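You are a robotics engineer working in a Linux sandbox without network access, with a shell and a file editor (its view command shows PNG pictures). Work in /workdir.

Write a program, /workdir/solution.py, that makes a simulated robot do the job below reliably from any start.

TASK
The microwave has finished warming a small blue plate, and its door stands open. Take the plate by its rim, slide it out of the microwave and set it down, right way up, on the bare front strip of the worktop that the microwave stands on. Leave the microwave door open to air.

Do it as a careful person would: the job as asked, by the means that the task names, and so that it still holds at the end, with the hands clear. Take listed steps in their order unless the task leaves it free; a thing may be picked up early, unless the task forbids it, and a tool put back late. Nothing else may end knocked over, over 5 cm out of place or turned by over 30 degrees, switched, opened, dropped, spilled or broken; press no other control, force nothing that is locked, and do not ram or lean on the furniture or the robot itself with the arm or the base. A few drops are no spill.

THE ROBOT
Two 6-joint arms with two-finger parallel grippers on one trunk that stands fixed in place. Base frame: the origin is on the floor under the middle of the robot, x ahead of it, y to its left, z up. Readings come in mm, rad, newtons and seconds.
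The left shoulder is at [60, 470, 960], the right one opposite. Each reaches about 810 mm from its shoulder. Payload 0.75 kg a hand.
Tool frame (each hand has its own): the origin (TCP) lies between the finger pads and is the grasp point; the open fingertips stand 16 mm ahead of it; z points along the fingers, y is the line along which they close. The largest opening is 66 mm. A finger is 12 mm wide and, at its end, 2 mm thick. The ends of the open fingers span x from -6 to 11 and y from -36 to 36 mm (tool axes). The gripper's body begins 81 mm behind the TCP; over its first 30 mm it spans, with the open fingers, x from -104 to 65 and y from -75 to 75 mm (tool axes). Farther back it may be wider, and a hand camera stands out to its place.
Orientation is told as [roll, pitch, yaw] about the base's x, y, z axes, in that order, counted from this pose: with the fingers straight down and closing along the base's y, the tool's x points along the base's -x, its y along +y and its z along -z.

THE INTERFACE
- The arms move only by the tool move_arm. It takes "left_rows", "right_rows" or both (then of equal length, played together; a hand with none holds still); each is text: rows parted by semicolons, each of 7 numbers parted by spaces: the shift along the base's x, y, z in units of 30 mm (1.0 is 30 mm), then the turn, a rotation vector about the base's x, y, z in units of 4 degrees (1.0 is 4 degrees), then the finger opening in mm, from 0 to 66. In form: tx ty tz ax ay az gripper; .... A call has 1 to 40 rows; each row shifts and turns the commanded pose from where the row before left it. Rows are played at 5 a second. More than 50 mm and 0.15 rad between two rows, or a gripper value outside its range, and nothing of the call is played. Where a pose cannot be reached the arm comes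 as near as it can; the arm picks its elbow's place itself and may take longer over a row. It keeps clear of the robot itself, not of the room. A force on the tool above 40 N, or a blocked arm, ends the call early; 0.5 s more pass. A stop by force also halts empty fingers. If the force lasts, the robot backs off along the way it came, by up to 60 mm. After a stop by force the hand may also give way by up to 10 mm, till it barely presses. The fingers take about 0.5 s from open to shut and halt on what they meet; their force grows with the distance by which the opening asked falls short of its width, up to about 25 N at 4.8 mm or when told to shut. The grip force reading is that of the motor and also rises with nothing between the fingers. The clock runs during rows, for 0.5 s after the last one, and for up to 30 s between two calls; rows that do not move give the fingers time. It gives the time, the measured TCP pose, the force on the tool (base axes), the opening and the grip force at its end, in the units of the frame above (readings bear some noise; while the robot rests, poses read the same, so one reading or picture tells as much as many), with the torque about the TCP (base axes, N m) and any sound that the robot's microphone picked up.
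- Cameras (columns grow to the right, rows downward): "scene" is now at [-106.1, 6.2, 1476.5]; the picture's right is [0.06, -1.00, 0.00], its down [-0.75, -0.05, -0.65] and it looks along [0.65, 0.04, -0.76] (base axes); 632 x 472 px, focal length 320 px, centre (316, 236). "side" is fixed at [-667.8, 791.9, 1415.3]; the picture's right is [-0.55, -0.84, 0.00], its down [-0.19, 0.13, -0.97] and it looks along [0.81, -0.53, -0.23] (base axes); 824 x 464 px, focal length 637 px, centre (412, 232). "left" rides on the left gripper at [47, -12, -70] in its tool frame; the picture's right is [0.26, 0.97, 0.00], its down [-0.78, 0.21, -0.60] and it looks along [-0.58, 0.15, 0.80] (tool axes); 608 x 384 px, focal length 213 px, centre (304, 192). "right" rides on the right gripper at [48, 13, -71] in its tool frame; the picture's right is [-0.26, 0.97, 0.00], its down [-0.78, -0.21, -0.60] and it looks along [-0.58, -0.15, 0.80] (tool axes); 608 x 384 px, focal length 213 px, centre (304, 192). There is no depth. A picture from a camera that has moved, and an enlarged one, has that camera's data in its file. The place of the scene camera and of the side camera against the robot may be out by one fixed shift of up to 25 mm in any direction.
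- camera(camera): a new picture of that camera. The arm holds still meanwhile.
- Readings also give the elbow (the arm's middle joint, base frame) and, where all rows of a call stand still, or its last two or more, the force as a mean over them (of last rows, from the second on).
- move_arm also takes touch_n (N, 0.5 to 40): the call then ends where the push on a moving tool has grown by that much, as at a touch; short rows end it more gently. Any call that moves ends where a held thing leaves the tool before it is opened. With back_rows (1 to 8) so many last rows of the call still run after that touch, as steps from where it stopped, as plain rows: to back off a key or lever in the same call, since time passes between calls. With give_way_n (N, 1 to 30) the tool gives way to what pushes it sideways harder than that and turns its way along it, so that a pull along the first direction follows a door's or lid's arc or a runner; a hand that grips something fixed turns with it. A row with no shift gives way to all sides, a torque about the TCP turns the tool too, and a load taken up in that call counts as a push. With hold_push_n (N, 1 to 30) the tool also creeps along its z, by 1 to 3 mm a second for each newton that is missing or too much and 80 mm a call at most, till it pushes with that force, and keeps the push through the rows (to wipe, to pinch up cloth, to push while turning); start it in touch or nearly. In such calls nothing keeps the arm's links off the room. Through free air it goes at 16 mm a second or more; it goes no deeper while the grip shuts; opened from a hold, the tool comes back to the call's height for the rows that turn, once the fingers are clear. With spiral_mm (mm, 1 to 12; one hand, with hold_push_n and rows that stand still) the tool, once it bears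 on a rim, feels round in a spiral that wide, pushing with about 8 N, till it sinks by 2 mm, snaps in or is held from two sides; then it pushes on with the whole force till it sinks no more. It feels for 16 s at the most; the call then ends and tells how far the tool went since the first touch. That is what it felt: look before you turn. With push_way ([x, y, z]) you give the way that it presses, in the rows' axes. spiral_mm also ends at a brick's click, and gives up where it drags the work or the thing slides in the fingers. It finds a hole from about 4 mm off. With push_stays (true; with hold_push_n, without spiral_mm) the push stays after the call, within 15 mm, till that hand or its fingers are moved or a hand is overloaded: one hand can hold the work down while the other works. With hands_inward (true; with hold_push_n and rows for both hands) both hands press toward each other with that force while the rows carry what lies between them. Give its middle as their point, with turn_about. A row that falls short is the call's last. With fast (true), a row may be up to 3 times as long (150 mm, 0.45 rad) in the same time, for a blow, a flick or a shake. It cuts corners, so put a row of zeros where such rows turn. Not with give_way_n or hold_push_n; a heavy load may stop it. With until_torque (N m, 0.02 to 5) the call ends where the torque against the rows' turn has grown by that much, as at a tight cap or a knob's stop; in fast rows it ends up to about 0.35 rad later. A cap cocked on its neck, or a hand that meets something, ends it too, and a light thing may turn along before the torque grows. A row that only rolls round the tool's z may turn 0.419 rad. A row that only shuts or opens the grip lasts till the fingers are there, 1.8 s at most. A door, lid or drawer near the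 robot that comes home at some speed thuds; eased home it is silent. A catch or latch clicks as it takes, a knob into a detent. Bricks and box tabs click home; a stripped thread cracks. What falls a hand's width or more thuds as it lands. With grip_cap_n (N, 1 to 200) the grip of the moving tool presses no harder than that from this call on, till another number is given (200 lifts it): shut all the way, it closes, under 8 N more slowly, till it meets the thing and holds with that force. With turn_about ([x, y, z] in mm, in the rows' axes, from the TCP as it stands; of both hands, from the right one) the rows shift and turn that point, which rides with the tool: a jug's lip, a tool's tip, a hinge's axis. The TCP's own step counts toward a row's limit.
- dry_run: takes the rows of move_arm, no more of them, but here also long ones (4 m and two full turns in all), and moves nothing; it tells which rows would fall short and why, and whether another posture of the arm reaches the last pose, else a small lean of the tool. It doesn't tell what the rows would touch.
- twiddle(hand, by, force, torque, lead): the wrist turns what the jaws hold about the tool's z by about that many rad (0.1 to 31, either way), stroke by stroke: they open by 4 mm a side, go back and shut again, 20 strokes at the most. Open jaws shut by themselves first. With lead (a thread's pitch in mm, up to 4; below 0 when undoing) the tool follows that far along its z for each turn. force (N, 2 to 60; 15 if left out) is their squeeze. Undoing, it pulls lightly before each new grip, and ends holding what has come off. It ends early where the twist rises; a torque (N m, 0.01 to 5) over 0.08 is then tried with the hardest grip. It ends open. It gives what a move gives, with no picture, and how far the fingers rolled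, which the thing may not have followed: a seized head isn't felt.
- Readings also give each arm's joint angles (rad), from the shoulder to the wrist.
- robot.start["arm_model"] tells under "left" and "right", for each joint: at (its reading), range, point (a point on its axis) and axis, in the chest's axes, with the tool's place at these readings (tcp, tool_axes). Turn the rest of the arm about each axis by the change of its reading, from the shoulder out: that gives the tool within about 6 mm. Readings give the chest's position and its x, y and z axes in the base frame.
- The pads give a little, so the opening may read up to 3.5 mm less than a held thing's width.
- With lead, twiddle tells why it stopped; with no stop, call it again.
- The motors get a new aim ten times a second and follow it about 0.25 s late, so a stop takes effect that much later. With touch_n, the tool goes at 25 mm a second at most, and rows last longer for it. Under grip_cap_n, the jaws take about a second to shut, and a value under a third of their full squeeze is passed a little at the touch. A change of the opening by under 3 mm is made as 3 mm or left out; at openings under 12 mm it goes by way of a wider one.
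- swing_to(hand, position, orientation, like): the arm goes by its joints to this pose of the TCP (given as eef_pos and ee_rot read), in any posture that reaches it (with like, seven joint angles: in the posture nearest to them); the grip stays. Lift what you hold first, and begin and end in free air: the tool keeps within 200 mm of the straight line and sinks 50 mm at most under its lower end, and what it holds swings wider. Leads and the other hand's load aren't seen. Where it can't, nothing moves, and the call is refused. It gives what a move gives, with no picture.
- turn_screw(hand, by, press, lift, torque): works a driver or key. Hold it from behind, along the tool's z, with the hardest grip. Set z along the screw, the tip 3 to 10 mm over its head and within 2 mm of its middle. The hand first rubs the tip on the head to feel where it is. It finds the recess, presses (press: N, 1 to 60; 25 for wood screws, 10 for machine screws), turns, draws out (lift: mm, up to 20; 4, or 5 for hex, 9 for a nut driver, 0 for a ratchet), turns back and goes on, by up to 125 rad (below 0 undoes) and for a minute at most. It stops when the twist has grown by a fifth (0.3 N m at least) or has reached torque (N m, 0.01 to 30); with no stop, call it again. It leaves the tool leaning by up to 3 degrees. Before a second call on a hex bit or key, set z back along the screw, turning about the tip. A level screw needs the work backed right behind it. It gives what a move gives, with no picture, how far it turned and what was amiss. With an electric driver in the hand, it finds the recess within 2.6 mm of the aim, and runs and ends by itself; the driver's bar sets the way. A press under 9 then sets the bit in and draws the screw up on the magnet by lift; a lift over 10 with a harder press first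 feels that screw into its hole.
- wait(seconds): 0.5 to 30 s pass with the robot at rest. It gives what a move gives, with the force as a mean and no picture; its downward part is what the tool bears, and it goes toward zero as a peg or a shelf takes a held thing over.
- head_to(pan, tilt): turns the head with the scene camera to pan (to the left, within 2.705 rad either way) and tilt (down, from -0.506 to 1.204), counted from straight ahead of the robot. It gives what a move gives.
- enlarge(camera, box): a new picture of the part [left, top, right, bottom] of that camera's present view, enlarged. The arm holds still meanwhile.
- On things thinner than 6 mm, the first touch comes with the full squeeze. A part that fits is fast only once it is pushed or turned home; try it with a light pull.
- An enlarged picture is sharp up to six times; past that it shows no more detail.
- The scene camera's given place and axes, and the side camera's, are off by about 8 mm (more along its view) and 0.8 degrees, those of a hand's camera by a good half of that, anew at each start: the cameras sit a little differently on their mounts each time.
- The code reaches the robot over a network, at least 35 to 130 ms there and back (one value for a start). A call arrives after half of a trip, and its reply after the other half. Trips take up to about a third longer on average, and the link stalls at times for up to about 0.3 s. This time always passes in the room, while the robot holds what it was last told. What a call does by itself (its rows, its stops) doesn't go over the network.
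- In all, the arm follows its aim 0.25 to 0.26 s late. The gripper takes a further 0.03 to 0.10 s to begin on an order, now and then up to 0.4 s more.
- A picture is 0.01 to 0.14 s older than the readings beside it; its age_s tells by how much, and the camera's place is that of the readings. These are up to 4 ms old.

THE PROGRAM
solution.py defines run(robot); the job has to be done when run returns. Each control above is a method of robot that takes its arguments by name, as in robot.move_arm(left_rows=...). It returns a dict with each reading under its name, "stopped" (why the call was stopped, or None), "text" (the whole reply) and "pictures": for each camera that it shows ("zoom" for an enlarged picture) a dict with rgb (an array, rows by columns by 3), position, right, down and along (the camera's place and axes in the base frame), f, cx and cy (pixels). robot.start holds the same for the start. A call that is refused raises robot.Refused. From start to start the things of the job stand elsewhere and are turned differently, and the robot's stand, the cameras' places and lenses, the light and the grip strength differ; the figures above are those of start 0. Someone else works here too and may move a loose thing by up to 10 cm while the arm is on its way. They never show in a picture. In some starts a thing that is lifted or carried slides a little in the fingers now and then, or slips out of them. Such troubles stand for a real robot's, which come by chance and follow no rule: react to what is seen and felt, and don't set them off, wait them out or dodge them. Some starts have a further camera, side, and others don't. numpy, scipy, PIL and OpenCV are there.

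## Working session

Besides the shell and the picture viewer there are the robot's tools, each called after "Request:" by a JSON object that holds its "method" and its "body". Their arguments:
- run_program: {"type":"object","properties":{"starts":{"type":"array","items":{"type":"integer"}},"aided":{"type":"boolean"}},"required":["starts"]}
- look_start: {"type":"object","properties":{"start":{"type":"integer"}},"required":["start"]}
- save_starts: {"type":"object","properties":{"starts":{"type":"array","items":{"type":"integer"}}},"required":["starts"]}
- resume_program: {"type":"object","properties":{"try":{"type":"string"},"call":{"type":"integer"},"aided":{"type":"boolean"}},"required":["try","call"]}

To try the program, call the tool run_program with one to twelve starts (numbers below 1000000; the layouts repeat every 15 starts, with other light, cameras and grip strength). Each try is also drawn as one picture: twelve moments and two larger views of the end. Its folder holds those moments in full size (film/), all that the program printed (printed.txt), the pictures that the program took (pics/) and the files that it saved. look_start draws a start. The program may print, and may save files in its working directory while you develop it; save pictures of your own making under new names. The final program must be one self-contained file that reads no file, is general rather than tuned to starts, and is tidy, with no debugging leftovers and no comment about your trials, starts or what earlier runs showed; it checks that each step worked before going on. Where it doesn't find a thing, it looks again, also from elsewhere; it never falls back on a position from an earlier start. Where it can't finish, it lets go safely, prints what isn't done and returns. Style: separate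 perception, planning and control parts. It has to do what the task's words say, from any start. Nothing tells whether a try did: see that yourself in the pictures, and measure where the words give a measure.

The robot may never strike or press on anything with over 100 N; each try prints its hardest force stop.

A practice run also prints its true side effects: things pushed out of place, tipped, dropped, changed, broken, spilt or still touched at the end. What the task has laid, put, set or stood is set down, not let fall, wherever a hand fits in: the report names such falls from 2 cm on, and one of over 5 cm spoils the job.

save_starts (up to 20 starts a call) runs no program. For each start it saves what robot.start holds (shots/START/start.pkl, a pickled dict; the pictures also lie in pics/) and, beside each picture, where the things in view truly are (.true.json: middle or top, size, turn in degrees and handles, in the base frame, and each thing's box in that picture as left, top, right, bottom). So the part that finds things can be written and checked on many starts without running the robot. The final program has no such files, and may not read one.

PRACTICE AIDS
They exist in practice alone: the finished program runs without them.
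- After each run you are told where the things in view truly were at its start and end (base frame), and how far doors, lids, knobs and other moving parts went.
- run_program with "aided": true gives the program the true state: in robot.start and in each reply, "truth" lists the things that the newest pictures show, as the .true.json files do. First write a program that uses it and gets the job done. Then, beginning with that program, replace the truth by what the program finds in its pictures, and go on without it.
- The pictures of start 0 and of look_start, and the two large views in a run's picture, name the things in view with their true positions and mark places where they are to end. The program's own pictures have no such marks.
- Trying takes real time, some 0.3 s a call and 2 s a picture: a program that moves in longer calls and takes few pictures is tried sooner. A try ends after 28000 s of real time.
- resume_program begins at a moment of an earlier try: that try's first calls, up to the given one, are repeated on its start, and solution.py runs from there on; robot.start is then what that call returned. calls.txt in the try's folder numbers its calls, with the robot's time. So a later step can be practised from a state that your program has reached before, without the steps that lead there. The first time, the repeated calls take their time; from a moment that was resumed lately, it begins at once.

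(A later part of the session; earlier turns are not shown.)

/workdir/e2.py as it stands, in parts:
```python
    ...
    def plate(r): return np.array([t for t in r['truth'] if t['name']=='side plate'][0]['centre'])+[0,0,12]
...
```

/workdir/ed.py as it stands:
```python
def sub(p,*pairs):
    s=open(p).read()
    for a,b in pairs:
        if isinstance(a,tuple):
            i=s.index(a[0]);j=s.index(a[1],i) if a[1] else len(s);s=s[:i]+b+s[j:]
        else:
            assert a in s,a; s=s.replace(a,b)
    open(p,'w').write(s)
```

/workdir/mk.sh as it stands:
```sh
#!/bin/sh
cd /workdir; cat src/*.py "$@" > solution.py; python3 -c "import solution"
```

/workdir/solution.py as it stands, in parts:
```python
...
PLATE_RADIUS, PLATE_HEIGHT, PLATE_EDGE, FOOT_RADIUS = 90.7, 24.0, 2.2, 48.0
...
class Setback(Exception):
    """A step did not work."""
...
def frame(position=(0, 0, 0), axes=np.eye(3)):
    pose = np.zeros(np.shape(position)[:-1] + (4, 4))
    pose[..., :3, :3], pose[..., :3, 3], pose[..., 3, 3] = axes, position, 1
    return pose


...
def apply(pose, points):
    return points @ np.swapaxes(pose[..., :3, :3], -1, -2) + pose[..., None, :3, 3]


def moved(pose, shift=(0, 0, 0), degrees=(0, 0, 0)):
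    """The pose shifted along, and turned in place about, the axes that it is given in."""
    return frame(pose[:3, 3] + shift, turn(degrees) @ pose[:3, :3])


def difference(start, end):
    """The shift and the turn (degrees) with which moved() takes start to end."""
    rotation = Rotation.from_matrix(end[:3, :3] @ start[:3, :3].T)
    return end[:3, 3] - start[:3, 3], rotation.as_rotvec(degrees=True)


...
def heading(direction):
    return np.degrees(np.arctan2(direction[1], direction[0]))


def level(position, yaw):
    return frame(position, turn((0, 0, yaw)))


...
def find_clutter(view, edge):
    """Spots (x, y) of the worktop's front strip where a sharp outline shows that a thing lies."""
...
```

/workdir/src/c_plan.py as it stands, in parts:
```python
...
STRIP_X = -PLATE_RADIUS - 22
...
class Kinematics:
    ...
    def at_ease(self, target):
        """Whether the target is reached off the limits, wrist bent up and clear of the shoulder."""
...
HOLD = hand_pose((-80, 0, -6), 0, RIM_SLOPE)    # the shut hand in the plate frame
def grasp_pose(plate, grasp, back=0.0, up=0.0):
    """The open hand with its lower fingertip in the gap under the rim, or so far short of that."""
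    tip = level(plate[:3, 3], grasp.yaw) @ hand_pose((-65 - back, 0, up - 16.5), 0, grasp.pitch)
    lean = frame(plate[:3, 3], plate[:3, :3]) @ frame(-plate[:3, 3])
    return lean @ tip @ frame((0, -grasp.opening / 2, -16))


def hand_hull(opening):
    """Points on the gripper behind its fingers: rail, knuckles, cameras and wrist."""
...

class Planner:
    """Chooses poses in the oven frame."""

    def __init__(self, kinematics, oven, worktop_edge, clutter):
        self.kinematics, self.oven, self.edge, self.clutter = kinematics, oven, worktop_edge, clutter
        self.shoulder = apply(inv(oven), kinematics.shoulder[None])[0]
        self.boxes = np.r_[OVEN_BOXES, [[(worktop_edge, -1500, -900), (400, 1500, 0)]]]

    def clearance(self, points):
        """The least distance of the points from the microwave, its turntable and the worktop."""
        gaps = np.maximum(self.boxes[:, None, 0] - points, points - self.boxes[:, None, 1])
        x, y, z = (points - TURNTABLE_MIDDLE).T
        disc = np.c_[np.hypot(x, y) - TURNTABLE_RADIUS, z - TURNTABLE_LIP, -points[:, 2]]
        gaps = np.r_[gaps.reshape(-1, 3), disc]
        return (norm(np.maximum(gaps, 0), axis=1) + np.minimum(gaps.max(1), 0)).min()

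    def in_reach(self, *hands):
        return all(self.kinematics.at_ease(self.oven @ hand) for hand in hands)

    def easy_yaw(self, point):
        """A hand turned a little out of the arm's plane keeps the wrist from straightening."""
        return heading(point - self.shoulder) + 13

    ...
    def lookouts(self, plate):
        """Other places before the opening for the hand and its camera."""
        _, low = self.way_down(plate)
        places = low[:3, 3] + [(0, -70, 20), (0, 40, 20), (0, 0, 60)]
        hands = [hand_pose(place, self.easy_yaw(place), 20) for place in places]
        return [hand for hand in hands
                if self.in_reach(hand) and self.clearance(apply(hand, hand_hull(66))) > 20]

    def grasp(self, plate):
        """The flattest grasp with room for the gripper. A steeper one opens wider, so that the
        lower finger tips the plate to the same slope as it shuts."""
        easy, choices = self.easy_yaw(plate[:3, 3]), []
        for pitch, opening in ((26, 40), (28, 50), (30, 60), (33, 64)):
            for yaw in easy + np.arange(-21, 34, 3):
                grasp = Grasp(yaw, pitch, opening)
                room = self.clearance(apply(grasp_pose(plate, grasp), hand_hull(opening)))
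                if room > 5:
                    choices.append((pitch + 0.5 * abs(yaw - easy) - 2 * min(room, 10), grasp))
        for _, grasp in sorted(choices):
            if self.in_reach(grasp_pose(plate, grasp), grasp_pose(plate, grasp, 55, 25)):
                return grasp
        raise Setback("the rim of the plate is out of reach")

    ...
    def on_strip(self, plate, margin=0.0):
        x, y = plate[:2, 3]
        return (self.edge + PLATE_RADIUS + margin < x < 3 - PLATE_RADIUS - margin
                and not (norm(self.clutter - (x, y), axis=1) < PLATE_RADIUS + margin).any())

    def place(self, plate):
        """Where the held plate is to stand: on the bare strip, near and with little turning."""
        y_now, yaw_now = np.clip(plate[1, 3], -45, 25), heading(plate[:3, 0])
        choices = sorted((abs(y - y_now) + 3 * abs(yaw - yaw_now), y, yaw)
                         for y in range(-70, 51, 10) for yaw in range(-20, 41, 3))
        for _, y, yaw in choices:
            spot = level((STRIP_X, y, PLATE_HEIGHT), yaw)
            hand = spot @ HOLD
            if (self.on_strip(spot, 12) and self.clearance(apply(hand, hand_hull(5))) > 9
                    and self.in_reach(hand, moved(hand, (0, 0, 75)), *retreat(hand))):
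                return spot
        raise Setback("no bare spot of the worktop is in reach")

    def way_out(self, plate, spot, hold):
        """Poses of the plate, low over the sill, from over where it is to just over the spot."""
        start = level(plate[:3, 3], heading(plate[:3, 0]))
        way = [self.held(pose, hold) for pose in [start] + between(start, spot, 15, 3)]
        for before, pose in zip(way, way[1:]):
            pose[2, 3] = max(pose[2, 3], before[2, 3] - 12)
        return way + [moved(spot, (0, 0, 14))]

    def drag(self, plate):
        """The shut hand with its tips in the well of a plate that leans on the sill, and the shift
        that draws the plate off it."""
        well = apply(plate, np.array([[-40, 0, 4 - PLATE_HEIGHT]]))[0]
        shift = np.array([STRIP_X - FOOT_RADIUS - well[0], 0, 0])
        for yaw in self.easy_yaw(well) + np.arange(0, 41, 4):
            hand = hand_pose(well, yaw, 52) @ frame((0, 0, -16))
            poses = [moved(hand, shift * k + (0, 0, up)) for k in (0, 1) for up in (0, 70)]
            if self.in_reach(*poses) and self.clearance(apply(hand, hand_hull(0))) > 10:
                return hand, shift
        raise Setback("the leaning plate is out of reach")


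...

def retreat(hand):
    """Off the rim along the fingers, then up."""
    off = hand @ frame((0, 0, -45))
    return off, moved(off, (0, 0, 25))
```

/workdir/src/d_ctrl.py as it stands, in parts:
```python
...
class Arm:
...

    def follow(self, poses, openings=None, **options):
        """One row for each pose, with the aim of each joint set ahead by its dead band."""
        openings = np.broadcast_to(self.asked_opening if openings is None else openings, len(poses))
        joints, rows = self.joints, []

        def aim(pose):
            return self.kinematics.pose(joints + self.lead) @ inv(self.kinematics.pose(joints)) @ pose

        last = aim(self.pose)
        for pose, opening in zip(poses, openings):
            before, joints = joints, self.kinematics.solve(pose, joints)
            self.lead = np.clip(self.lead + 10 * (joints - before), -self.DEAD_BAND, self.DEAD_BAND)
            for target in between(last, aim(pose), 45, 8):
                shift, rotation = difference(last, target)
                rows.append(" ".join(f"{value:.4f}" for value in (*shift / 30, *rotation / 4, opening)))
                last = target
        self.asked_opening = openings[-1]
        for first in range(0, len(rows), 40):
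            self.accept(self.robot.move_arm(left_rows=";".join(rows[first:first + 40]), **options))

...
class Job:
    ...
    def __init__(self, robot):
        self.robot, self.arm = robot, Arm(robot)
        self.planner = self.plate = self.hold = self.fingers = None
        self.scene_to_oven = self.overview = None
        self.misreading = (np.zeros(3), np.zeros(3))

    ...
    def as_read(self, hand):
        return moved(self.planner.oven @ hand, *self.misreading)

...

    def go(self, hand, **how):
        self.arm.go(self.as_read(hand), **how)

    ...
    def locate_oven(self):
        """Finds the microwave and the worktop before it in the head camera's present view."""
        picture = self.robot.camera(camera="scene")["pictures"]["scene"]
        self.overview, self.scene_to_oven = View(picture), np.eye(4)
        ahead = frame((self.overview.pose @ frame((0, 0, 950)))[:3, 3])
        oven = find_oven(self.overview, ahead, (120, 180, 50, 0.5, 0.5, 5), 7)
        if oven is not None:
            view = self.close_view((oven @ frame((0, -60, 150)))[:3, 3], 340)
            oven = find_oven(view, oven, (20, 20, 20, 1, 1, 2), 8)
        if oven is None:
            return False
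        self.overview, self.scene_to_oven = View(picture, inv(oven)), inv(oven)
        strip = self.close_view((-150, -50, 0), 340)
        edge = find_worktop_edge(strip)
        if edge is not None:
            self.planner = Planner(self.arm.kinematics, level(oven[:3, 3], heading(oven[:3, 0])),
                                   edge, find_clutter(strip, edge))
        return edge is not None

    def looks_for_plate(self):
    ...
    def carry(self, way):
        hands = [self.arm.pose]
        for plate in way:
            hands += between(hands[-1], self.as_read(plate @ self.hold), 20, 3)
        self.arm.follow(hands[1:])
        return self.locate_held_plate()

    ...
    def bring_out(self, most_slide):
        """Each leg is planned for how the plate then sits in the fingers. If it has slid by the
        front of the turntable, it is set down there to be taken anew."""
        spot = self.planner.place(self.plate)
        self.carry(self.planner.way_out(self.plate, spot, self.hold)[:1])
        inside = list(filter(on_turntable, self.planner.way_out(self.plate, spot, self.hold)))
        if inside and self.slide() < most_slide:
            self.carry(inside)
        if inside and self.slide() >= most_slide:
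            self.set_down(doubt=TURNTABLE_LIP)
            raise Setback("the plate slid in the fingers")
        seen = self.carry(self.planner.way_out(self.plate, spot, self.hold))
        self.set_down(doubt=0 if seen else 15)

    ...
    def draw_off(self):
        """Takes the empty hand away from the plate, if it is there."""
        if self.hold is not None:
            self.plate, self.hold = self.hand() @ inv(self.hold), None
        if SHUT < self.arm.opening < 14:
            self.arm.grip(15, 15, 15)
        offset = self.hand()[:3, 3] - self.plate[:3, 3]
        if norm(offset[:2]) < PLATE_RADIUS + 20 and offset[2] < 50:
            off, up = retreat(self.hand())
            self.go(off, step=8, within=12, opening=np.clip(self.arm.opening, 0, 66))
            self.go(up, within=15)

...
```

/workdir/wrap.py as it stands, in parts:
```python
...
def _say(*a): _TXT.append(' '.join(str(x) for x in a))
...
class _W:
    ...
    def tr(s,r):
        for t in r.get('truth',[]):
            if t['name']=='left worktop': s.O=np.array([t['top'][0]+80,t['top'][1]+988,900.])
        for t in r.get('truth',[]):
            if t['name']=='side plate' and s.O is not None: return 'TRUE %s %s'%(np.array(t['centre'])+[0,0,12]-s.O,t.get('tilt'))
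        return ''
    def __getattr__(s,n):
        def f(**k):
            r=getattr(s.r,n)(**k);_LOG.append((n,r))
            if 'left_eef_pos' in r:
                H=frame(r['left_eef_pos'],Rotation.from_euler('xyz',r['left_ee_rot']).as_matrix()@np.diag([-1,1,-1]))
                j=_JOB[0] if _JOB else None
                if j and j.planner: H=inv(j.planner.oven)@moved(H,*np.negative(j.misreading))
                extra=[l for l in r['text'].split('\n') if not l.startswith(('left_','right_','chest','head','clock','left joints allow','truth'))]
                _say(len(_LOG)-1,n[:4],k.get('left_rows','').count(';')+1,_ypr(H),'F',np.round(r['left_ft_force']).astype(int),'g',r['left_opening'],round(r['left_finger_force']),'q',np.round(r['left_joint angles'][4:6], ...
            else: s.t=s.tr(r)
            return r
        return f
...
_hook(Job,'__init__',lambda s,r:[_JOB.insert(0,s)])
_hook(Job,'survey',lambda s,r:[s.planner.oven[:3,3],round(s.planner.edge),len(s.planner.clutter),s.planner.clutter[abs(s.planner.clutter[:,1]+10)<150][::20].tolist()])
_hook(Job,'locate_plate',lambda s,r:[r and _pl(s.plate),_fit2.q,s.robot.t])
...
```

```bash
cd /workdir && cp -r src src_bak23 && python3 - <<'E'
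from ed import sub
sub('src/c_plan.py',
 (('class Planner:','        self.boxes'),
'''class Planner:
    """Chooses poses in the oven frame. in_reach tells whether the arm gets through given hand poses."""

    def __init__(self, in_reach, shoulder, worktop_edge, clutter):
        self.in_reach, self.shoulder, self.edge, self.clutter = in_reach, shoulder, worktop_edge, clutter
'''),
 (('    def in_reach(self, *hands):','    def easy_yaw'),''),
 ('self.in_reach(grasp_pose(plate, grasp), grasp_pose(plate, grasp, 55, 25))','self.in_reach(grasp_pose(plate, grasp, 55, 25), grasp_pose(plate, grasp))'),
 ('''                if self.in_reach(hand) and self.clearance(apply(hand, hand_hull(66))) > 20]''','''                if self.clearance(apply(hand, hand_hull(66))) > 20 and self.in_reach(hand)]'''),
 (('    def place(self, plate):','    def way_out'),
'''    def place(self, plate, hold):
        """Where the held plate is to stand: on the bare strip, near, with little turning, and with
        room for the hand to back off."""
        y_now, yaw_now = np.clip(plate[1, 3], -45, 25), heading(plate[:3, 0])
        choices = sorted((abs(y - y_now) + 3 * abs(yaw - yaw_now), y, yaw)
                         for y in range(-70, 51, 15) for yaw in range(-20, 41, 4))
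        for _, y, yaw in choices:
            spot = level((STRIP_X, y, PLATE_HEIGHT), yaw)
            hand = moved(spot @ hold, (-8, 0, -5))
            if (self.on_strip(spot, 12) and self.clearance(apply(spot @ HOLD, hand_hull(5))) > 9
                    and self.in_reach(moved(hand, (0, 0, 80)), hand, *backing_off(hand))):
                return spot
        raise Setback("no bare spot of the worktop is in reach")

    def retreat(self, hand):
        """Straight back off the rim or, where the robot's own body is in the way, round the plate."""
        for degrees in (0, 10, 20, 30):
            off, up = backing_off(hand, degrees)
            if (degrees == 0 or self.clearance(apply(off, hand_hull(15))) > 9) and self.in_reach(off, up):
                return off, up
        return backing_off(hand)

'''),
 ('''            poses = [moved(hand, shift * k + (0, 0, up)) for k in (0, 1) for up in (0, 70)]
            if self.in_reach(*poses) and self.clearance(apply(hand, hand_hull(0))) > 10:
''','''            poses = [moved(hand, shift * k + (0, 0, up)) for k, up in ((0, 70), (0, 0), (1, 0), (1, 70))]
            if self.clearance(apply(hand, hand_hull(0))) > 10 and self.in_reach(*poses):
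'''),
 (('def retreat(hand):',None),
'''def backing_off(hand, degrees=0):
    """Off the rim along the fingers, while going so far round the plate's middle, then up."""
    middle = (hand @ inv(HOLD))[:3, 3]
    off = level(middle, degrees) @ frame(-middle) @ hand @ frame((0, 0, -45))
    return off, moved(off, (0, 0, 25))


'''))
sub('src/d_ctrl.py',
 ('''                shift, rotation = difference(last, target)
                rows.append(" ".join(f"{value:.4f}" for value in (*shift / 30, *rotation / 4, opening)))
''','''                rows.append(self.row(last, target, opening))
'''),
 ('''    def follow(self, poses,''','''    @staticmethod
    def row(start, end, opening):
        shift, rotation = difference(start, end)
        return " ".join(f"{value:.4f}" for value in (*shift / 30, *rotation / 4, opening))

    def reaches(self, poses):
        """Whether the arm gets through these poses at ease and without meeting the robot itself."""
        if not all(self.kinematics.at_ease(pose) for pose in poses):
            return False
        rows = [self.row(start, end, self.asked_opening) for start, end in zip([self.pose, *poses], poses)]
        return "fall short" not in self.robot.dry_run(left_rows=";".join(rows))["text"]

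    def follow(self, poses,'''),
 ('self.planner = self.plate =','self.oven = self.planner = self.plate ='),
 ('self.planner.oven','self.oven'),
 ('''    def go(self, hand, **how):''','''    def in_reach(self, *hands):
        return self.arm.reaches([self.as_read(hand) for hand in hands])

    def go(self, hand, **how):'''),
 ('''        if edge is not None:
            self.planner = Planner(self.arm.kinematics, level(oven[:3, 3], heading(oven[:3, 0])),
                                   edge, find_clutter(strip, edge))
        return edge is not None
''','''        if edge is None:
            return False
        self.oven = level(oven[:3, 3], heading(oven[:3, 0]))
        shoulder = (inv(self.oven) @ frame(self.arm.kinematics.shoulder))[:3, 3]
        self.planner = Planner(self.in_reach, shoulder, edge, find_clutter(strip, edge))
        return True
'''),
 ('spot = self.planner.place(self.plate)','spot = self.planner.place(self.plate, self.hold)'),
 ('''        seen = self.carry(''','''        spot = self.planner.place(spot, self.hold)
        seen = self.carry('''),
 ('off, up = retreat(self.hand())','off, up = self.planner.retreat(self.hand())'))
sub('wrap.py',('j.planner.oven','j.oven'),('s.planner.oven','s.oven'),
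 ("            else: s.t=s.tr(r)\n","            elif n=='dry_run': _say(len(_LOG)-1,'dry',r['text'][:110])\n            else: s.t=s.tr(r)\n"))
E
tail -c 300 src/c_plan.py | cat -A | tail -4; ./mk.sh; awk 'length>110{print FILENAME": "FNR": "length}' solution.py; ./mk.sh wrap.py
```

```text
    off = level(middle, degrees) @ frame(-middle) @ hand @ frame((0, 0, -45))$
    return off, moved(off, (0, 0, 25))$
$
$
```

Request:
{"method": "run_program", "body": {"starts": [101,112,116,124,127,131], "aided": true}}

```text
start 101: the program ran to its end; ended at 51 s after 45 calls; force stops 0; side effects: none; picture: runs/027_start101/film.png
truly, at the start (base frame, mm): side plate middle [675.0, 394.0, 964.0], turned -27.0 degrees; left worktop top [430.0, -600.0, 900.0], turned -90.0 degrees; microwave door middle [298.0, 602.0, 1051.0], turned to 100.0 degrees (shut 0.0, open 100.0); soda maker head middle [399.0, -314.0, 1221.0], slid to 0.6 (shut 0.0, open 78.0); soda bottle middle [390.0, -314.0, 1010.0], turned -90.0 degrees; soda maker middle [440.0, -314.0, 1085.0], turned -90.0 degrees; sponge middle [400.0, 700.0, 916.0]; slice of bread middle [409.0, -109.0, 921.0]; bread board middle [410.0, -109.0, 907.0], turned -90.0 degrees; toaster browning dial middle [572.0, -144.0, 938.0], turned to 100.0 degrees (shut 0.0, open 250.0); milk jug middle [420.0, -470.0, 950.0], turned -90.0 degrees; toaster cancel button middle [575.0, -84.0, 938.0], slid to -0.0 (shut 0.0, open 2.0); microwave time dial middle [473.0, 152.0, 1057.0], turned to 0.0 degrees (shut 0.0, open 330.0); toaster lever middle [681.0, -114.0, 1026.0], slid to -0.0 (shut 0.0, open 76.0); microwave start button middle [482.0, 130.0, 949.0], slid to -0.0 (shut 0.0, open 2.0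); toaster middle [712.0, -114.0, 995.0], turned -90.0 degrees
truly, at the end (base frame, mm): side plate middle [397.0, 393.0, 912.0], turned -13.0 degrees; left worktop top [430.0, -600.0, 900.0], turned -90.0 degrees; soda bottle middle [390.0, -314.0, 1010.0], turned -90.0 degrees; soda maker middle [440.0, -314.0, 1085.0], turned -90.0 degrees; microwave door middle [298.0, 602.0, 1051.0], turned to 100.0 degrees (shut 0.0, open 100.0); slice of bread middle [409.0, -109.0, 921.0]; bread board middle [410.0, -109.0, 907.0], turned -90.0 degrees; microwave time dial middle [473.0, 152.0, 1057.0], turned to 0.0 degrees (shut 0.0, open 330.0); microwave stop button middle [482.0, 174.0, 949.0], slid to -0.0 (shut 0.0, open 2.0); microwave start button middle [482.0, 130.0, 949.0], slid to -0.0 (shut 0.0, open 2.0); toaster browning dial middle [572.0, -144.0, 938.0], turned to 100.0 degrees (shut 0.0, open 250.0); milk jug middle [420.0, -470.0, 950.0], turned -90.0 degrees; toaster cancel button middle [575.0, -84.0, 938.0], slid to -0.0 (shut 0.0, open 2.0); china cupboard drawer middle [510.0, 267.0, 761.0], slid to 0.0 (shut 0.0, open 414.0); sponge middle [400.0, 700.0, 916.0]; toaster lever middle [681.0, -114.0, 1026.0], slid to -0.0 (shut 0.0, open 76.0)
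truly, parts that move: microwave door turns from 0 (shut) to 100 (open) degrees: 100 at the start, 100 to 100 on the way, 100 at the end; soda maker head slides from 0 (shut) to 78 (open) mm: 0.6 at the start, 0.6 to 0.6 on the way, 0.6 at the end; toaster browning dial turns from 0 (shut) to 250 (open) degrees: 100 at the start, 100 to 100 on the way, 100 at the end; toaster cancel button slides from 0 (shut) to 2 (open) mm: -0 at the start, -0 to -0 on the way, -0 at the end; microwave time dial turns from 0 (shut) to 330 (open) degrees: 0 at the start, 0 to 0 on the way, 0 at the end; toaster lever slides from 0 (shut) to 76 (open) mm: -0 at the start, -0 to -0 on the way, -0 at the end; microwave start button slides from 0 (shut) to 2 (open) mm: -0 at the start, -0 to -0 on the way, -0 at the end; microwave stop button slides from 0 (shut) to 2 (open) mm: -0 at the start, -0 to -0 on the way, -0 at the end
Done: setting the plate on the worktop.
Done: taking the hand clear.

start 112: the program ran to its end; ended at 53 s after 47 calls; force stops 0; side effects: none; picture: runs/027_start112/film.png
truly, at the start (base frame, mm): side plate middle [668.0, 499.0, 964.0], turned -90.0 degrees; left worktop top [430.0, -500.0, 900.0], turned -90.0 degrees; microwave door middle [298.0, 702.0, 1051.0], turned to 100.0 degrees (shut 0.0, open 100.0); soda maker head middle [399.0, -228.0, 1221.0], slid to 0.5 (shut 0.0, open 78.0); soda bottle middle [390.0, -228.0, 1010.0], turned -90.0 degrees; soda maker middle [440.0, -228.0, 1085.0], turned -90.0 degrees; soda maker gas button middle [502.0, -228.0, 1273.0], slid to -0.0 (shut 0.0, open 3.0); slice of bread middle [409.0, -23.0, 921.0]; bread board middle [410.0, -23.0, 907.0], turned -90.0 degrees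; sponge middle [400.0, 800.0, 916.0]; milk jug middle [420.0, -370.0, 950.0], turned -90.0 degrees; toaster browning dial middle [572.0, -58.0, 938.0], turned to 100.0 degrees (shut 0.0, open 250.0); toaster cancel button middle [575.0, 2.0, 938.0], slid to -0.0 (shut 0.0, open 2.0); microwave time dial middle [473.0, 251.0, 1057.0], turned to 0.0 degrees (shut 0.0, open 330.0)
truly, at the end (base frame, mm): side plate middle [396.0, 431.0, 912.0], turned -78.0 degrees; left worktop top [430.0, -500.0, 900.0], turned -90.0 degrees; soda maker head middle [399.0, -228.0, 1221.0], slid to 0.5 (shut 0.0, open 78.0); microwave time dial middle [473.0, 251.0, 1057.0], turned to 0.0 degrees (shut 0.0, open 330.0); soda bottle middle [390.0, -228.0, 1010.0], turned -90.0 degrees; microwave stop button middle [482.0, 273.0, 949.0], slid to -0.0 (shut 0.0, open 2.0); microwave start button middle [482.0, 229.0, 949.0], slid to -0.0 (shut 0.0, open 2.0); soda maker middle [440.0, -228.0, 1085.0], turned -90.0 degrees; soda maker gas button middle [502.0, -228.0, 1273.0], slid to -0.0 (shut 0.0, open 3.0); slice of bread middle [409.0, -23.0, 921.0]; bread board middle [410.0, -23.0, 907.0], turned -90.0 degrees; microwave door middle [298.0, 702.0, 1051.0], turned to 100.0 degrees (shut 0.0, open 100.0); milk jug middle [420.0, -370.0, 950.0], turned -90.0 degrees; china cupboard drawer middle [510.0, 367.0, 761.0], slid to 0.0 (shut 0.0, open 414.0); toaster browning dial middle [572.0, -58.0, 938.0], turned to 100.0 degrees (shut 0.0, open 250.0); toaster cancel button middle [575.0, 2.0, 938.0], slid to -0.0 (shut 0.0, open 2.0)
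truly, parts that move: microwave door turns from 0 (shut) to 100 (open) degrees: 100 at the start, 100 to 100 on the way, 100 at the end; soda maker head slides from 0 (shut) to 78 (open) mm: 0.5 at the start, 0.5 to 0.5 on the way, 0.5 at the end; soda maker gas button slides from 0 (shut) to 3 (open) mm: -0 at the start, -0 to -0 on the way, -0 at the end; toaster browning dial turns from 0 (shut) to 250 (open) degrees: 100 at the start, 100 to 100 on the way, 100 at the end; toaster cancel button slides from 0 (shut) to 2 (open) mm: -0 at the start, -0 to -0 on the way, -0 at the end; microwave time dial turns from 0 (shut) to 330 (open) degrees: 0 at the start, 0 to 0 on the way, 0 at the end; microwave stop button slides from 0 (shut) to 2 (open) mm: -0 at the start, -0 to -0 on the way, -0 at the end; microwave start button slides from 0 (shut) to 2 (open) mm: -0 at the start, -0 to -0 on the way, -0 at the end
Done: setting the plate on the worktop.
Done: taking the hand clear.

start 116: the simulator could not run this start; take another

start 124: the program ran to its end; ended at 51 s after 44 calls; force stops 0; side effects: none; picture: runs/027_start124/film.png
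truly, at the start (base frame, mm): side plate middle [683.0, 474.0, 964.0], turned -75.0 degrees; left worktop top [430.0, -550.0, 900.0], turned -90.0 degrees; microwave door middle [298.0, 652.0, 1051.0], turned to 100.0 degrees (shut 0.0, open 100.0); milk jug middle [420.0, -420.0, 950.0], turned -90.0 degrees; soda maker head middle [344.0, -190.0, 1221.0], slid to 0.5 (shut 0.0, open 78.0); hand coffee mill crank middle [500.0, -702.0, 1077.0], turned to -0.0 degrees (shut 0.0, open 360.0); soda maker middle [385.0, -190.0, 1085.0], turned -90.0 degrees; soda bottle middle [335.0, -190.0, 1010.0], turned -90.0 degrees; soda maker gas button middle [447.0, -190.0, 1273.0], slid to -0.0 (shut 0.0, open 3.0); hand coffee mill middle [500.0, -650.0, 977.0], turned -90.0 degrees; sponge middle [400.0, 750.0, 916.0]; coffee mill drawer middle [490.0, -650.0, 931.0], slid to -0.0 (shut 0.0, open 75.0); milk frother start button middle [622.0, -410.0, 927.0], slid to -0.0 (shut 0.0, open 3.0); frother jug middle [700.0, -431.0, 987.0], turned -90.0 degrees
truly, at the end (base frame, mm): side plate middle [395.0, 444.0, 912.0], turned -64.0 degrees; left worktop top [430.0, -550.0, 900.0], turned -90.0 degrees; milk jug middle [420.0, -420.0, 950.0], turned -90.0 degrees; microwave time dial middle [473.0, 202.0, 1057.0], turned to 0.0 degrees (shut 0.0, open 330.0); microwave door middle [298.0, 652.0, 1051.0], turned to 100.0 degrees (shut 0.0, open 100.0); microwave stop button middle [482.0, 224.0, 949.0], slid to -0.0 (shut 0.0, open 2.0); soda maker head middle [344.0, -190.0, 1221.0], slid to 0.5 (shut 0.0, open 78.0); microwave start button middle [482.0, 180.0, 949.0], slid to -0.0 (shut 0.0, open 2.0); hand coffee mill crank middle [500.0, -702.0, 1077.0],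 turned to -0.0 degrees (shut 0.0, open 360.0); soda maker middle [385.0, -190.0, 1085.0], turned -90.0 degrees; soda bottle middle [335.0, -190.0, 1010.0], turned -90.0 degrees; soda maker gas button middle [447.0, -190.0, 1273.0], slid to -0.0 (shut 0.0, open 3.0); hand coffee mill middle [500.0, -650.0, 977.0], turned -90.0 degrees; coffee mill drawer middle [490.0, -650.0, 931.0], slid to -0.0 (shut 0.0, open 75.0); china cupboard drawer middle [510.0, 317.0, 761.0], slid to 0.0 (shut 0.0, open 414.0); slice of bread middle [354.0, 15.0, 921.0]
truly, parts that move: microwave door turns from 0 (shut) to 100 (open) degrees: 100 at the start, 100 to 100 on the way, 100 at the end; soda maker head slides from 0 (shut) to 78 (open) mm: 0.5 at the start, 0.5 to 0.5 on the way, 0.5 at the end; hand coffee mill crank turns from 0 (shut) to 360 (open) degrees: -0 at the start, -0 to -0 on the way, -0 at the end; soda maker gas button slides from 0 (shut) to 3 (open) mm: -0 at the start, -0 to -0 on the way, -0 at the end; coffee mill drawer slides from 0 (shut) to 75 (open) mm: -0 at the start, -0 to -0 on the way, -0 at the end; milk frother start button slides from 0 (shut) to 3 (open) mm: -0 at the start, -0 to -0 on the way, -0 at the end; microwave time dial turns from 0 (shut) to 330 (open) degrees: 0 at the start, 0 to 0 on the way, 0 at the end; microwave stop button slides from 0 (shut) to 2 (open) mm: -0 at the start, -0 to -0 on the way, -0 at the end
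Done: setting the plate on the worktop.
Done: taking the hand clear.

start 127: the program ran to its end; ended at 56 s after 50 calls; force stops 0; side effects: none; picture: runs/027_start127/film.png
truly, at the start (base frame, mm): side plate middle [668.0, 499.0, 964.0], turned -90.0 degrees; left worktop top [430.0, -500.0, 900.0], turned -90.0 degrees; microwave door middle [298.0, 702.0, 1051.0], turned to 100.0 degrees (shut 0.0, open 100.0); soda maker head middle [399.0, -228.0, 1221.0], slid to 0.5 (shut 0.0, open 78.0); soda bottle middle [390.0, -228.0, 1010.0], turned -90.0 degrees; soda maker middle [440.0, -228.0, 1085.0], turned -90.0 degrees; slice of bread middle [409.0, -23.0, 921.0]; bread board middle [410.0, -23.0, 907.0], turned -90.0 degrees; soda maker gas button middle [502.0, -228.0, 1273.0], slid to -0.0 (shut 0.0, open 3.0); sponge middle [400.0, 800.0, 916.0]; milk jug middle [420.0, -370.0, 950.0], turned -90.0 degrees; toaster browning dial middle [572.0, -58.0, 938.0], turned to 100.0 degrees (shut 0.0, open 250.0); toaster cancel button middle [575.0, 2.0, 938.0], slid to -0.0 (shut 0.0, open 2.0); microwave time dial middle [473.0, 252.0, 1057.0], turned to 0.0 degrees (shut 0.0, open 330.0); toaster lever middle [681.0, -28.0, 1026.0], slid to -0.0 (shut 0.0, open 76.0); microwave start button middle [482.0, 230.0, 949.0], slid to -0.0 (shut 0.0, open 2.0)
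truly, at the end (base frame, mm): side plate middle [396.0, 432.0, 912.0], turned -78.0 degrees; left worktop top [430.0, -500.0, 900.0], turned -90.0 degrees; soda maker head middle [399.0, -228.0, 1221.0], slid to 0.5 (shut 0.0, open 78.0); microwave time dial middle [473.0, 252.0, 1057.0], turned to 0.0 degrees (shut 0.0, open 330.0); soda bottle middle [390.0, -228.0, 1010.0], turned -90.0 degrees; microwave stop button middle [482.0, 274.0, 949.0], slid to -0.0 (shut 0.0, open 2.0); microwave start button middle [482.0, 230.0, 949.0], slid to -0.0 (shut 0.0, open 2.0); soda maker middle [440.0, -228.0, 1085.0], turned -90.0 degrees; slice of bread middle [409.0, -23.0, 921.0]; bread board middle [410.0, -23.0, 907.0], turned -90.0 degrees; microwave door middle [298.0, 702.0, 1051.0], turned to 100.0 degrees (shut 0.0, open 100.0); china cupboard drawer middle [510.0, 367.0, 761.0], slid to 0.0 (shut 0.0, open 414.0); milk jug middle [420.0, -370.0, 950.0], turned -90.0 degrees; toaster browning dial middle [572.0, -58.0, 938.0], turned to 100.0 degrees (shut 0.0, open 250.0); toaster cancel button middle [575.0, 2.0, 938.0], slid to -0.0 (shut 0.0, open 2.0); microwave turntable middle [678.0, 488.0, 948.0], turned to 0.0 degrees (shut 0.0, open 90.0)
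truly, parts that move: microwave door turns from 0 (shut) to 100 (open) degrees: 100 at the start, 100 to 100 on the way, 100 at the end; soda maker head slides from 0 (shut) to 78 (open) mm: 0.5 at the start, 0.5 to 0.5 on the way, 0.5 at the end; soda maker gas button slides from 0 (shut) to 3 (open) mm: -0 at the start, -0 to -0 on the way, -0 at the end; toaster browning dial turns from 0 (shut) to 250 (open) degrees: 100 at the start, 100 to 100 on the way, 100 at the end; toaster cancel button slides from 0 (shut) to 2 (open) mm: -0 at the start, -0 to -0 on the way, -0 at the end; microwave time dial turns from 0 (shut) to 330 (open) degrees: 0 at the start, 0 to 0 on the way, 0 at the end; toaster lever slides from 0 (shut) to 76 (open) mm: -0 at the start, -0 to -0 on the way, -0 at the end; microwave start button slides from 0 (shut) to 2 (open) mm: -0 at the start, -0 to -0 on the way, -0 at the end
Done: setting the plate on the worktop.
Done: taking the hand clear.

start 131: the program ran to its end; ended at 76 s after 76 calls; force stops 0; side effects: none; picture: runs/027_start131/film.png
truly, at the start (base frame, mm): side plate middle [675.0, 394.0, 964.0], turned -27.0 degrees; left worktop top [430.0, -600.0, 900.0], turned -90.0 degrees; soda maker head middle [399.0, -314.0, 1221.0], slid to 0.5 (shut 0.0, open 78.0); soda bottle middle [390.0, -314.0, 1010.0], turned -90.0 degrees; microwave time dial middle [473.0, 151.0, 1057.0], turned to 0.0 degrees (shut 0.0, open 330.0); soda maker middle [440.0, -314.0, 1085.0], turned -90.0 degrees; microwave start button middle [482.0, 129.0, 949.0], slid to -0.0 (shut 0.0, open 2.0); slice of bread middle [409.0, -109.0, 921.0]; microwave stop button middle [482.0, 173.0, 949.0], slid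 to -0.0 (shut 0.0, open 2.0); soda maker gas button middle [502.0, -314.0, 1273.0], slid to -0.0 (shut 0.0, open 3.0); bread board middle [410.0, -109.0, 907.0], turned -90.0 degrees; milk jug middle [420.0, -470.0, 950.0], turned -90.0 degrees; toaster browning dial middle [571.0, -144.0, 938.0], turned to 100.0 degrees (shut 0.0, open 250.0); toaster cancel button middle [575.0, -84.0, 938.0], slid to -0.0 (shut 0.0, open 2.0); toaster lever middle [681.0, -114.0, 1026.0], slid to -0.0 (shut 0.0, open 76.0)
truly, at the end (base frame, mm): side plate middle [401.0, 394.0, 912.0], turned -11.0 degrees; left worktop top [430.0, -600.0, 900.0], turned -90.0 degrees; soda maker head middle [399.0, -314.0, 1221.0], slid to 0.5 (shut 0.0, open 78.0); soda bottle middle [390.0, -314.0, 1010.0], turned -90.0 degrees; soda maker middle [440.0, -314.0, 1085.0], turned -90.0 degrees; microwave door middle [298.0, 602.0, 1051.0], turned to 100.0 degrees (shut 0.0, open 100.0); slice of bread middle [409.0, -109.0, 921.0]; microwave time dial middle [473.0, 151.0, 1057.0], turned to 0.0 degrees (shut 0.0, open 330.0); microwave stop button middle [482.0, 173.0, 949.0], slid to -0.0 (shut 0.0, open 2.0); bread board middle [410.0, -109.0, 907.0], turned -90.0 degrees; microwave start button middle [482.0, 129.0, 949.0], slid to -0.0 (shut 0.0, open 2.0); milk jug middle [420.0, -470.0, 950.0], turned -90.0 degrees; toaster browning dial middle [571.0, -144.0, 938.0], turned to 100.0 degrees (shut 0.0, open 250.0); china cupboard drawer middle [510.0, 267.0, 761.0], slid to 0.0 (shut 0.0, open 414.0); sponge middle [400.0, 700.0, 916.0]; toaster cancel button middle [575.0, -84.0, 938.0], slid to -0.0 (shut 0.0, open 2.0)
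truly, parts that move: soda maker head slides from 0 (shut) to 78 (open) mm: 0.5 at the start, 0.5 to 0.5 on the way, 0.5 at the end; microwave time dial turns from 0 (shut) to 330 (open) degrees: 0 at the start, 0 to 0 on the way, 0 at the end; microwave start button slides from 0 (shut) to 2 (open) mm: -0 at the start, -0 to -0 on the way, -0 at the end; microwave stop button slides from 0 (shut) to 2 (open) mm: -0 at the start, -0 to -0 on the way, -0 at the end; soda maker gas button slides from 0 (shut) to 3 (open) mm: -0 at the start, -0 to -0 on the way, -0 at the end; toaster browning dial turns from 0 (shut) to 250 (open) degrees: 100 at the start, 100 to 100 on the way, 100 at the end; toaster cancel button slides from 0 (shut) to 2 (open) mm: -0 at the start, -0 to -0 on the way, -0 at the end; toaster lever slides from 0 (shut) to 76 (open) mm: -0 at the start, -0 to -0 on the way, -0 at the end
Setback: the plate slid in the fingers
Done: setting the plate on the worktop.
Done: taking the hand clear.
```

```bash
cd /workdir && for d in runs/027_start*; do echo == $d $(grep -c " dry " $d/trace.txt) dry, $(grep " dry " $d/trace.txt | grep -c short) short; grep " dry " $d/trace.txt | grep short | grep -v body | head -2; grep -h " place \| grasp \|!!" $d/trace.txt | tr '\n' ' '; echo; grep locate_hand $d/trace.txt | tail -1 | grep -o "mis [^]]*"; grep " move " $d/trace.txt | grep "reach" | cut -c1-260; tail -n 5 $d/trace.txt | cut -c1-130; done
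```

```text
== runs/027_start101 5 dry, 1 short
   14 grasp [ 5. 28. 50.]    27 place [-112.7    5.    24. ] 20    32 place [-112.7    5.    24. ] 20 
mis [-11.8  23.4 -14.7  -0.5   0.4  -0. 
42 move 6 [-228.9  -33.5   42.2   20.    16.     1.2] F [  1   2 -14] g 14.9 0 q [1.84, -1.39]   TRUE [-113.    5.   24.] 0
43 move 2 [-230.2  -33.7   66.2   20.1   16.1    1.2] F [  3   0 -13] g 14.9 0 q [1.87, -1.43]   TRUE [-113.    5.   24.] 0
   44 locate_plate [-117.1    5.    24.7   -0.     0. ] q 0.99/0.82 TRUE [-113.    5.   24.] 0
45 move 4 [-230.2  -33.2  139.9   20.    16.3    1. ] F [  3  -3 -11] g 14.9 0 q [1.9, -1.55]   TRUE [-113.    5.   24.] 0
cpu 6.1
== runs/027_start112 6 dry, 2 short
   14 grasp [14.6 28.  50. ]    30 place [-112.7  -70.    24. ] 24    35 place [-112.7  -55.    24. ] 24 
mis [-9.2 20.6 -3.   0.  -0.4  0. 
44 move 6 [-219.6 -106.7   44.4   24.7   18.3   -0.1] F [  3   0 -13] g 14.4 0 q [1.83, -1.36]   TRUE [-114.  -57.   24.] 0
45 move 2 [-222.9 -108.3   68.8   24.1   18.2    0.4] F [  3   0 -12] g 14.4 0 q [1.87, -1.41]   TRUE [-114.  -57.   24.] 0
   46 locate_plate [-118.1  -57.1   24.    -0.1    0. ] q 0.96/0.77 TRUE [-114.  -57.   24.] 0
47 move 4 [-223.5 -108.9  140.    23.7   18.     0.4] F [  0  -3 -10] g 14.4 0 q [1.9, -1.52]   TRUE [-114.  -57.   24.] 0
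cpu 6.1
== runs/027_start124 5 dry, 1 short
   14 grasp [13.5 30.  60. ]    27 place [-112.7    5.    24. ] 24    32 place [-112.7    5.    24. ] 24 
mis [-24.2  -5.1  -1.7   1.9  -0.1   0. 
41 move 6 [-226.1  -51.9   39.9   23.1   14.3    4.3] F [  2   4 -13] g 14.6 0 q [1.8, -1.41]   TRUE [-115.    6.   24.] 0
42 move 2 [-228.6  -51.6   63.2   22.7   14.6    4.1] F [  3   3 -12] g 14.6 0 q [1.83, -1.45]   TRUE [-115.    6.   24.] 0
   43 locate_plate [-120.5    5.8   25.6    0.1    0.2] q 1.00/0.83 TRUE [-115.    6.   24.] 0
44 move 4 [-228.3  -52.6  139.4   22.5   14.5    4.1] F [ 0  0 -9] g 14.6 0 q [1.86, -1.56]   TRUE [-115.    6.   24.] 0
cpu 6.0
== runs/027_start127 6 dry, 2 short
   14 grasp [16.1 28.  50. ]    31 place [-112.7  -55.    24. ] 24    37 place [-112.7  -55.    24. ] 24 
mis [-11.4  -3.4   6.1  -0.3  -0.    0. 
47 move 6 [-222.6 -107.1   39.    24.8   16.1   -1.3] F [  3   1 -14] g 15.4 0 q [1.84, -1.39]   TRUE [-114.  -56.   24.] 0
48 move 2 [-222.5 -106.1   64.2   24.9   16.5   -1.4] F [  0  -1 -12] g 15.4 0 q [1.86, -1.42]   TRUE [-114.  -56.   24.] 0
   49 locate_plate [-118.9  -56.7   25.    -0.     0.2] q 0.99/0.82 TRUE [-114.  -56.   24.] 0
50 move 4 [-219.9 -107.1  139.1   25.    16.5   -1.4] F [  1  -2 -10] g 15.4 0 q [1.89, -1.53]   TRUE [-114.  -56.   24.] 0
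cpu 6.1
== runs/027_start131 8 dry, 1 short
   14 grasp [ 5.9 28.  50. ]    28 place [-112.7    5.    24. ] 20    45 grasp [ 5.4 26.  40. ]    58 place [-112.7    5.    24. ] 20    63 place [-112.7    5.    24. ] 20 
mis [-12.4  16.   -5.7  -0.1  -1.5   0. 
73 move 6 [-226.1  -31.7   41.1   19.4   18.6    3.1] F [  2   1 -13] g 14.7 0 q [1.81, -1.36]   TRUE [-109.    6.   24.] 0
74 move 2 [-227.5  -32.4   65.3   19.    19.     3.1] F [  3   1 -12] g 14.7 0 q [1.84, -1.39]   TRUE [-109.    6.   24.] 0
   75 locate_plate [-113.     6.4   24.6    0.1    0.1] q 1.00/0.80 TRUE [-109.    6.   24.] 0
76 move 4 [-227.5  -32.9  138.7   18.9   19.     3. ] F [  2  -3 -11] g 14.7 0 q [1.89, -1.5]   TRUE [-109.    6.   24.] 0
cpu 10.2
```

```bash
cd /workdir && cat xdrop.py; ./mk.sh xdrop.py wrap.py
```

```text
_do=Job.do
def do(self):
    self.raise_arm();self.survey();self.locate_plate();self.come_down()
    for x in (45,-5,-65):
        self.pick()
        spot=self.planner.place(self.plate)
        if self.plate[0,3]>x: way=[w for w in self.planner.way_out(self.plate,spot,self.hold) if w[0,3]>x]
        else: way=self.planner.way_out(moved(spot,(x-spot[0,3],0,0)),spot,self.hold)[::-1]
        self.carry(way)
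        self.arm.grip(30,30,30,30,30,30);self.hold=None
        _say('>> DROPPED',x)
        if x>30: self.draw_off();self.locate_plate();continue
        for count in range(3):
            try:
                if self.attempt(7): break
            except Setback as e: print(e)
        else: return
Job.do=do
```

```bash
cd /workdir && sed -i 's/self.planner.place(self.plate)/self.planner.place(self.plate,self.hold)/; s/self.survey();self.locate_plate();/self.survey();/' xdrop.py && ./mk.sh xdrop.py wrap.py
```

```text
(no output)
```

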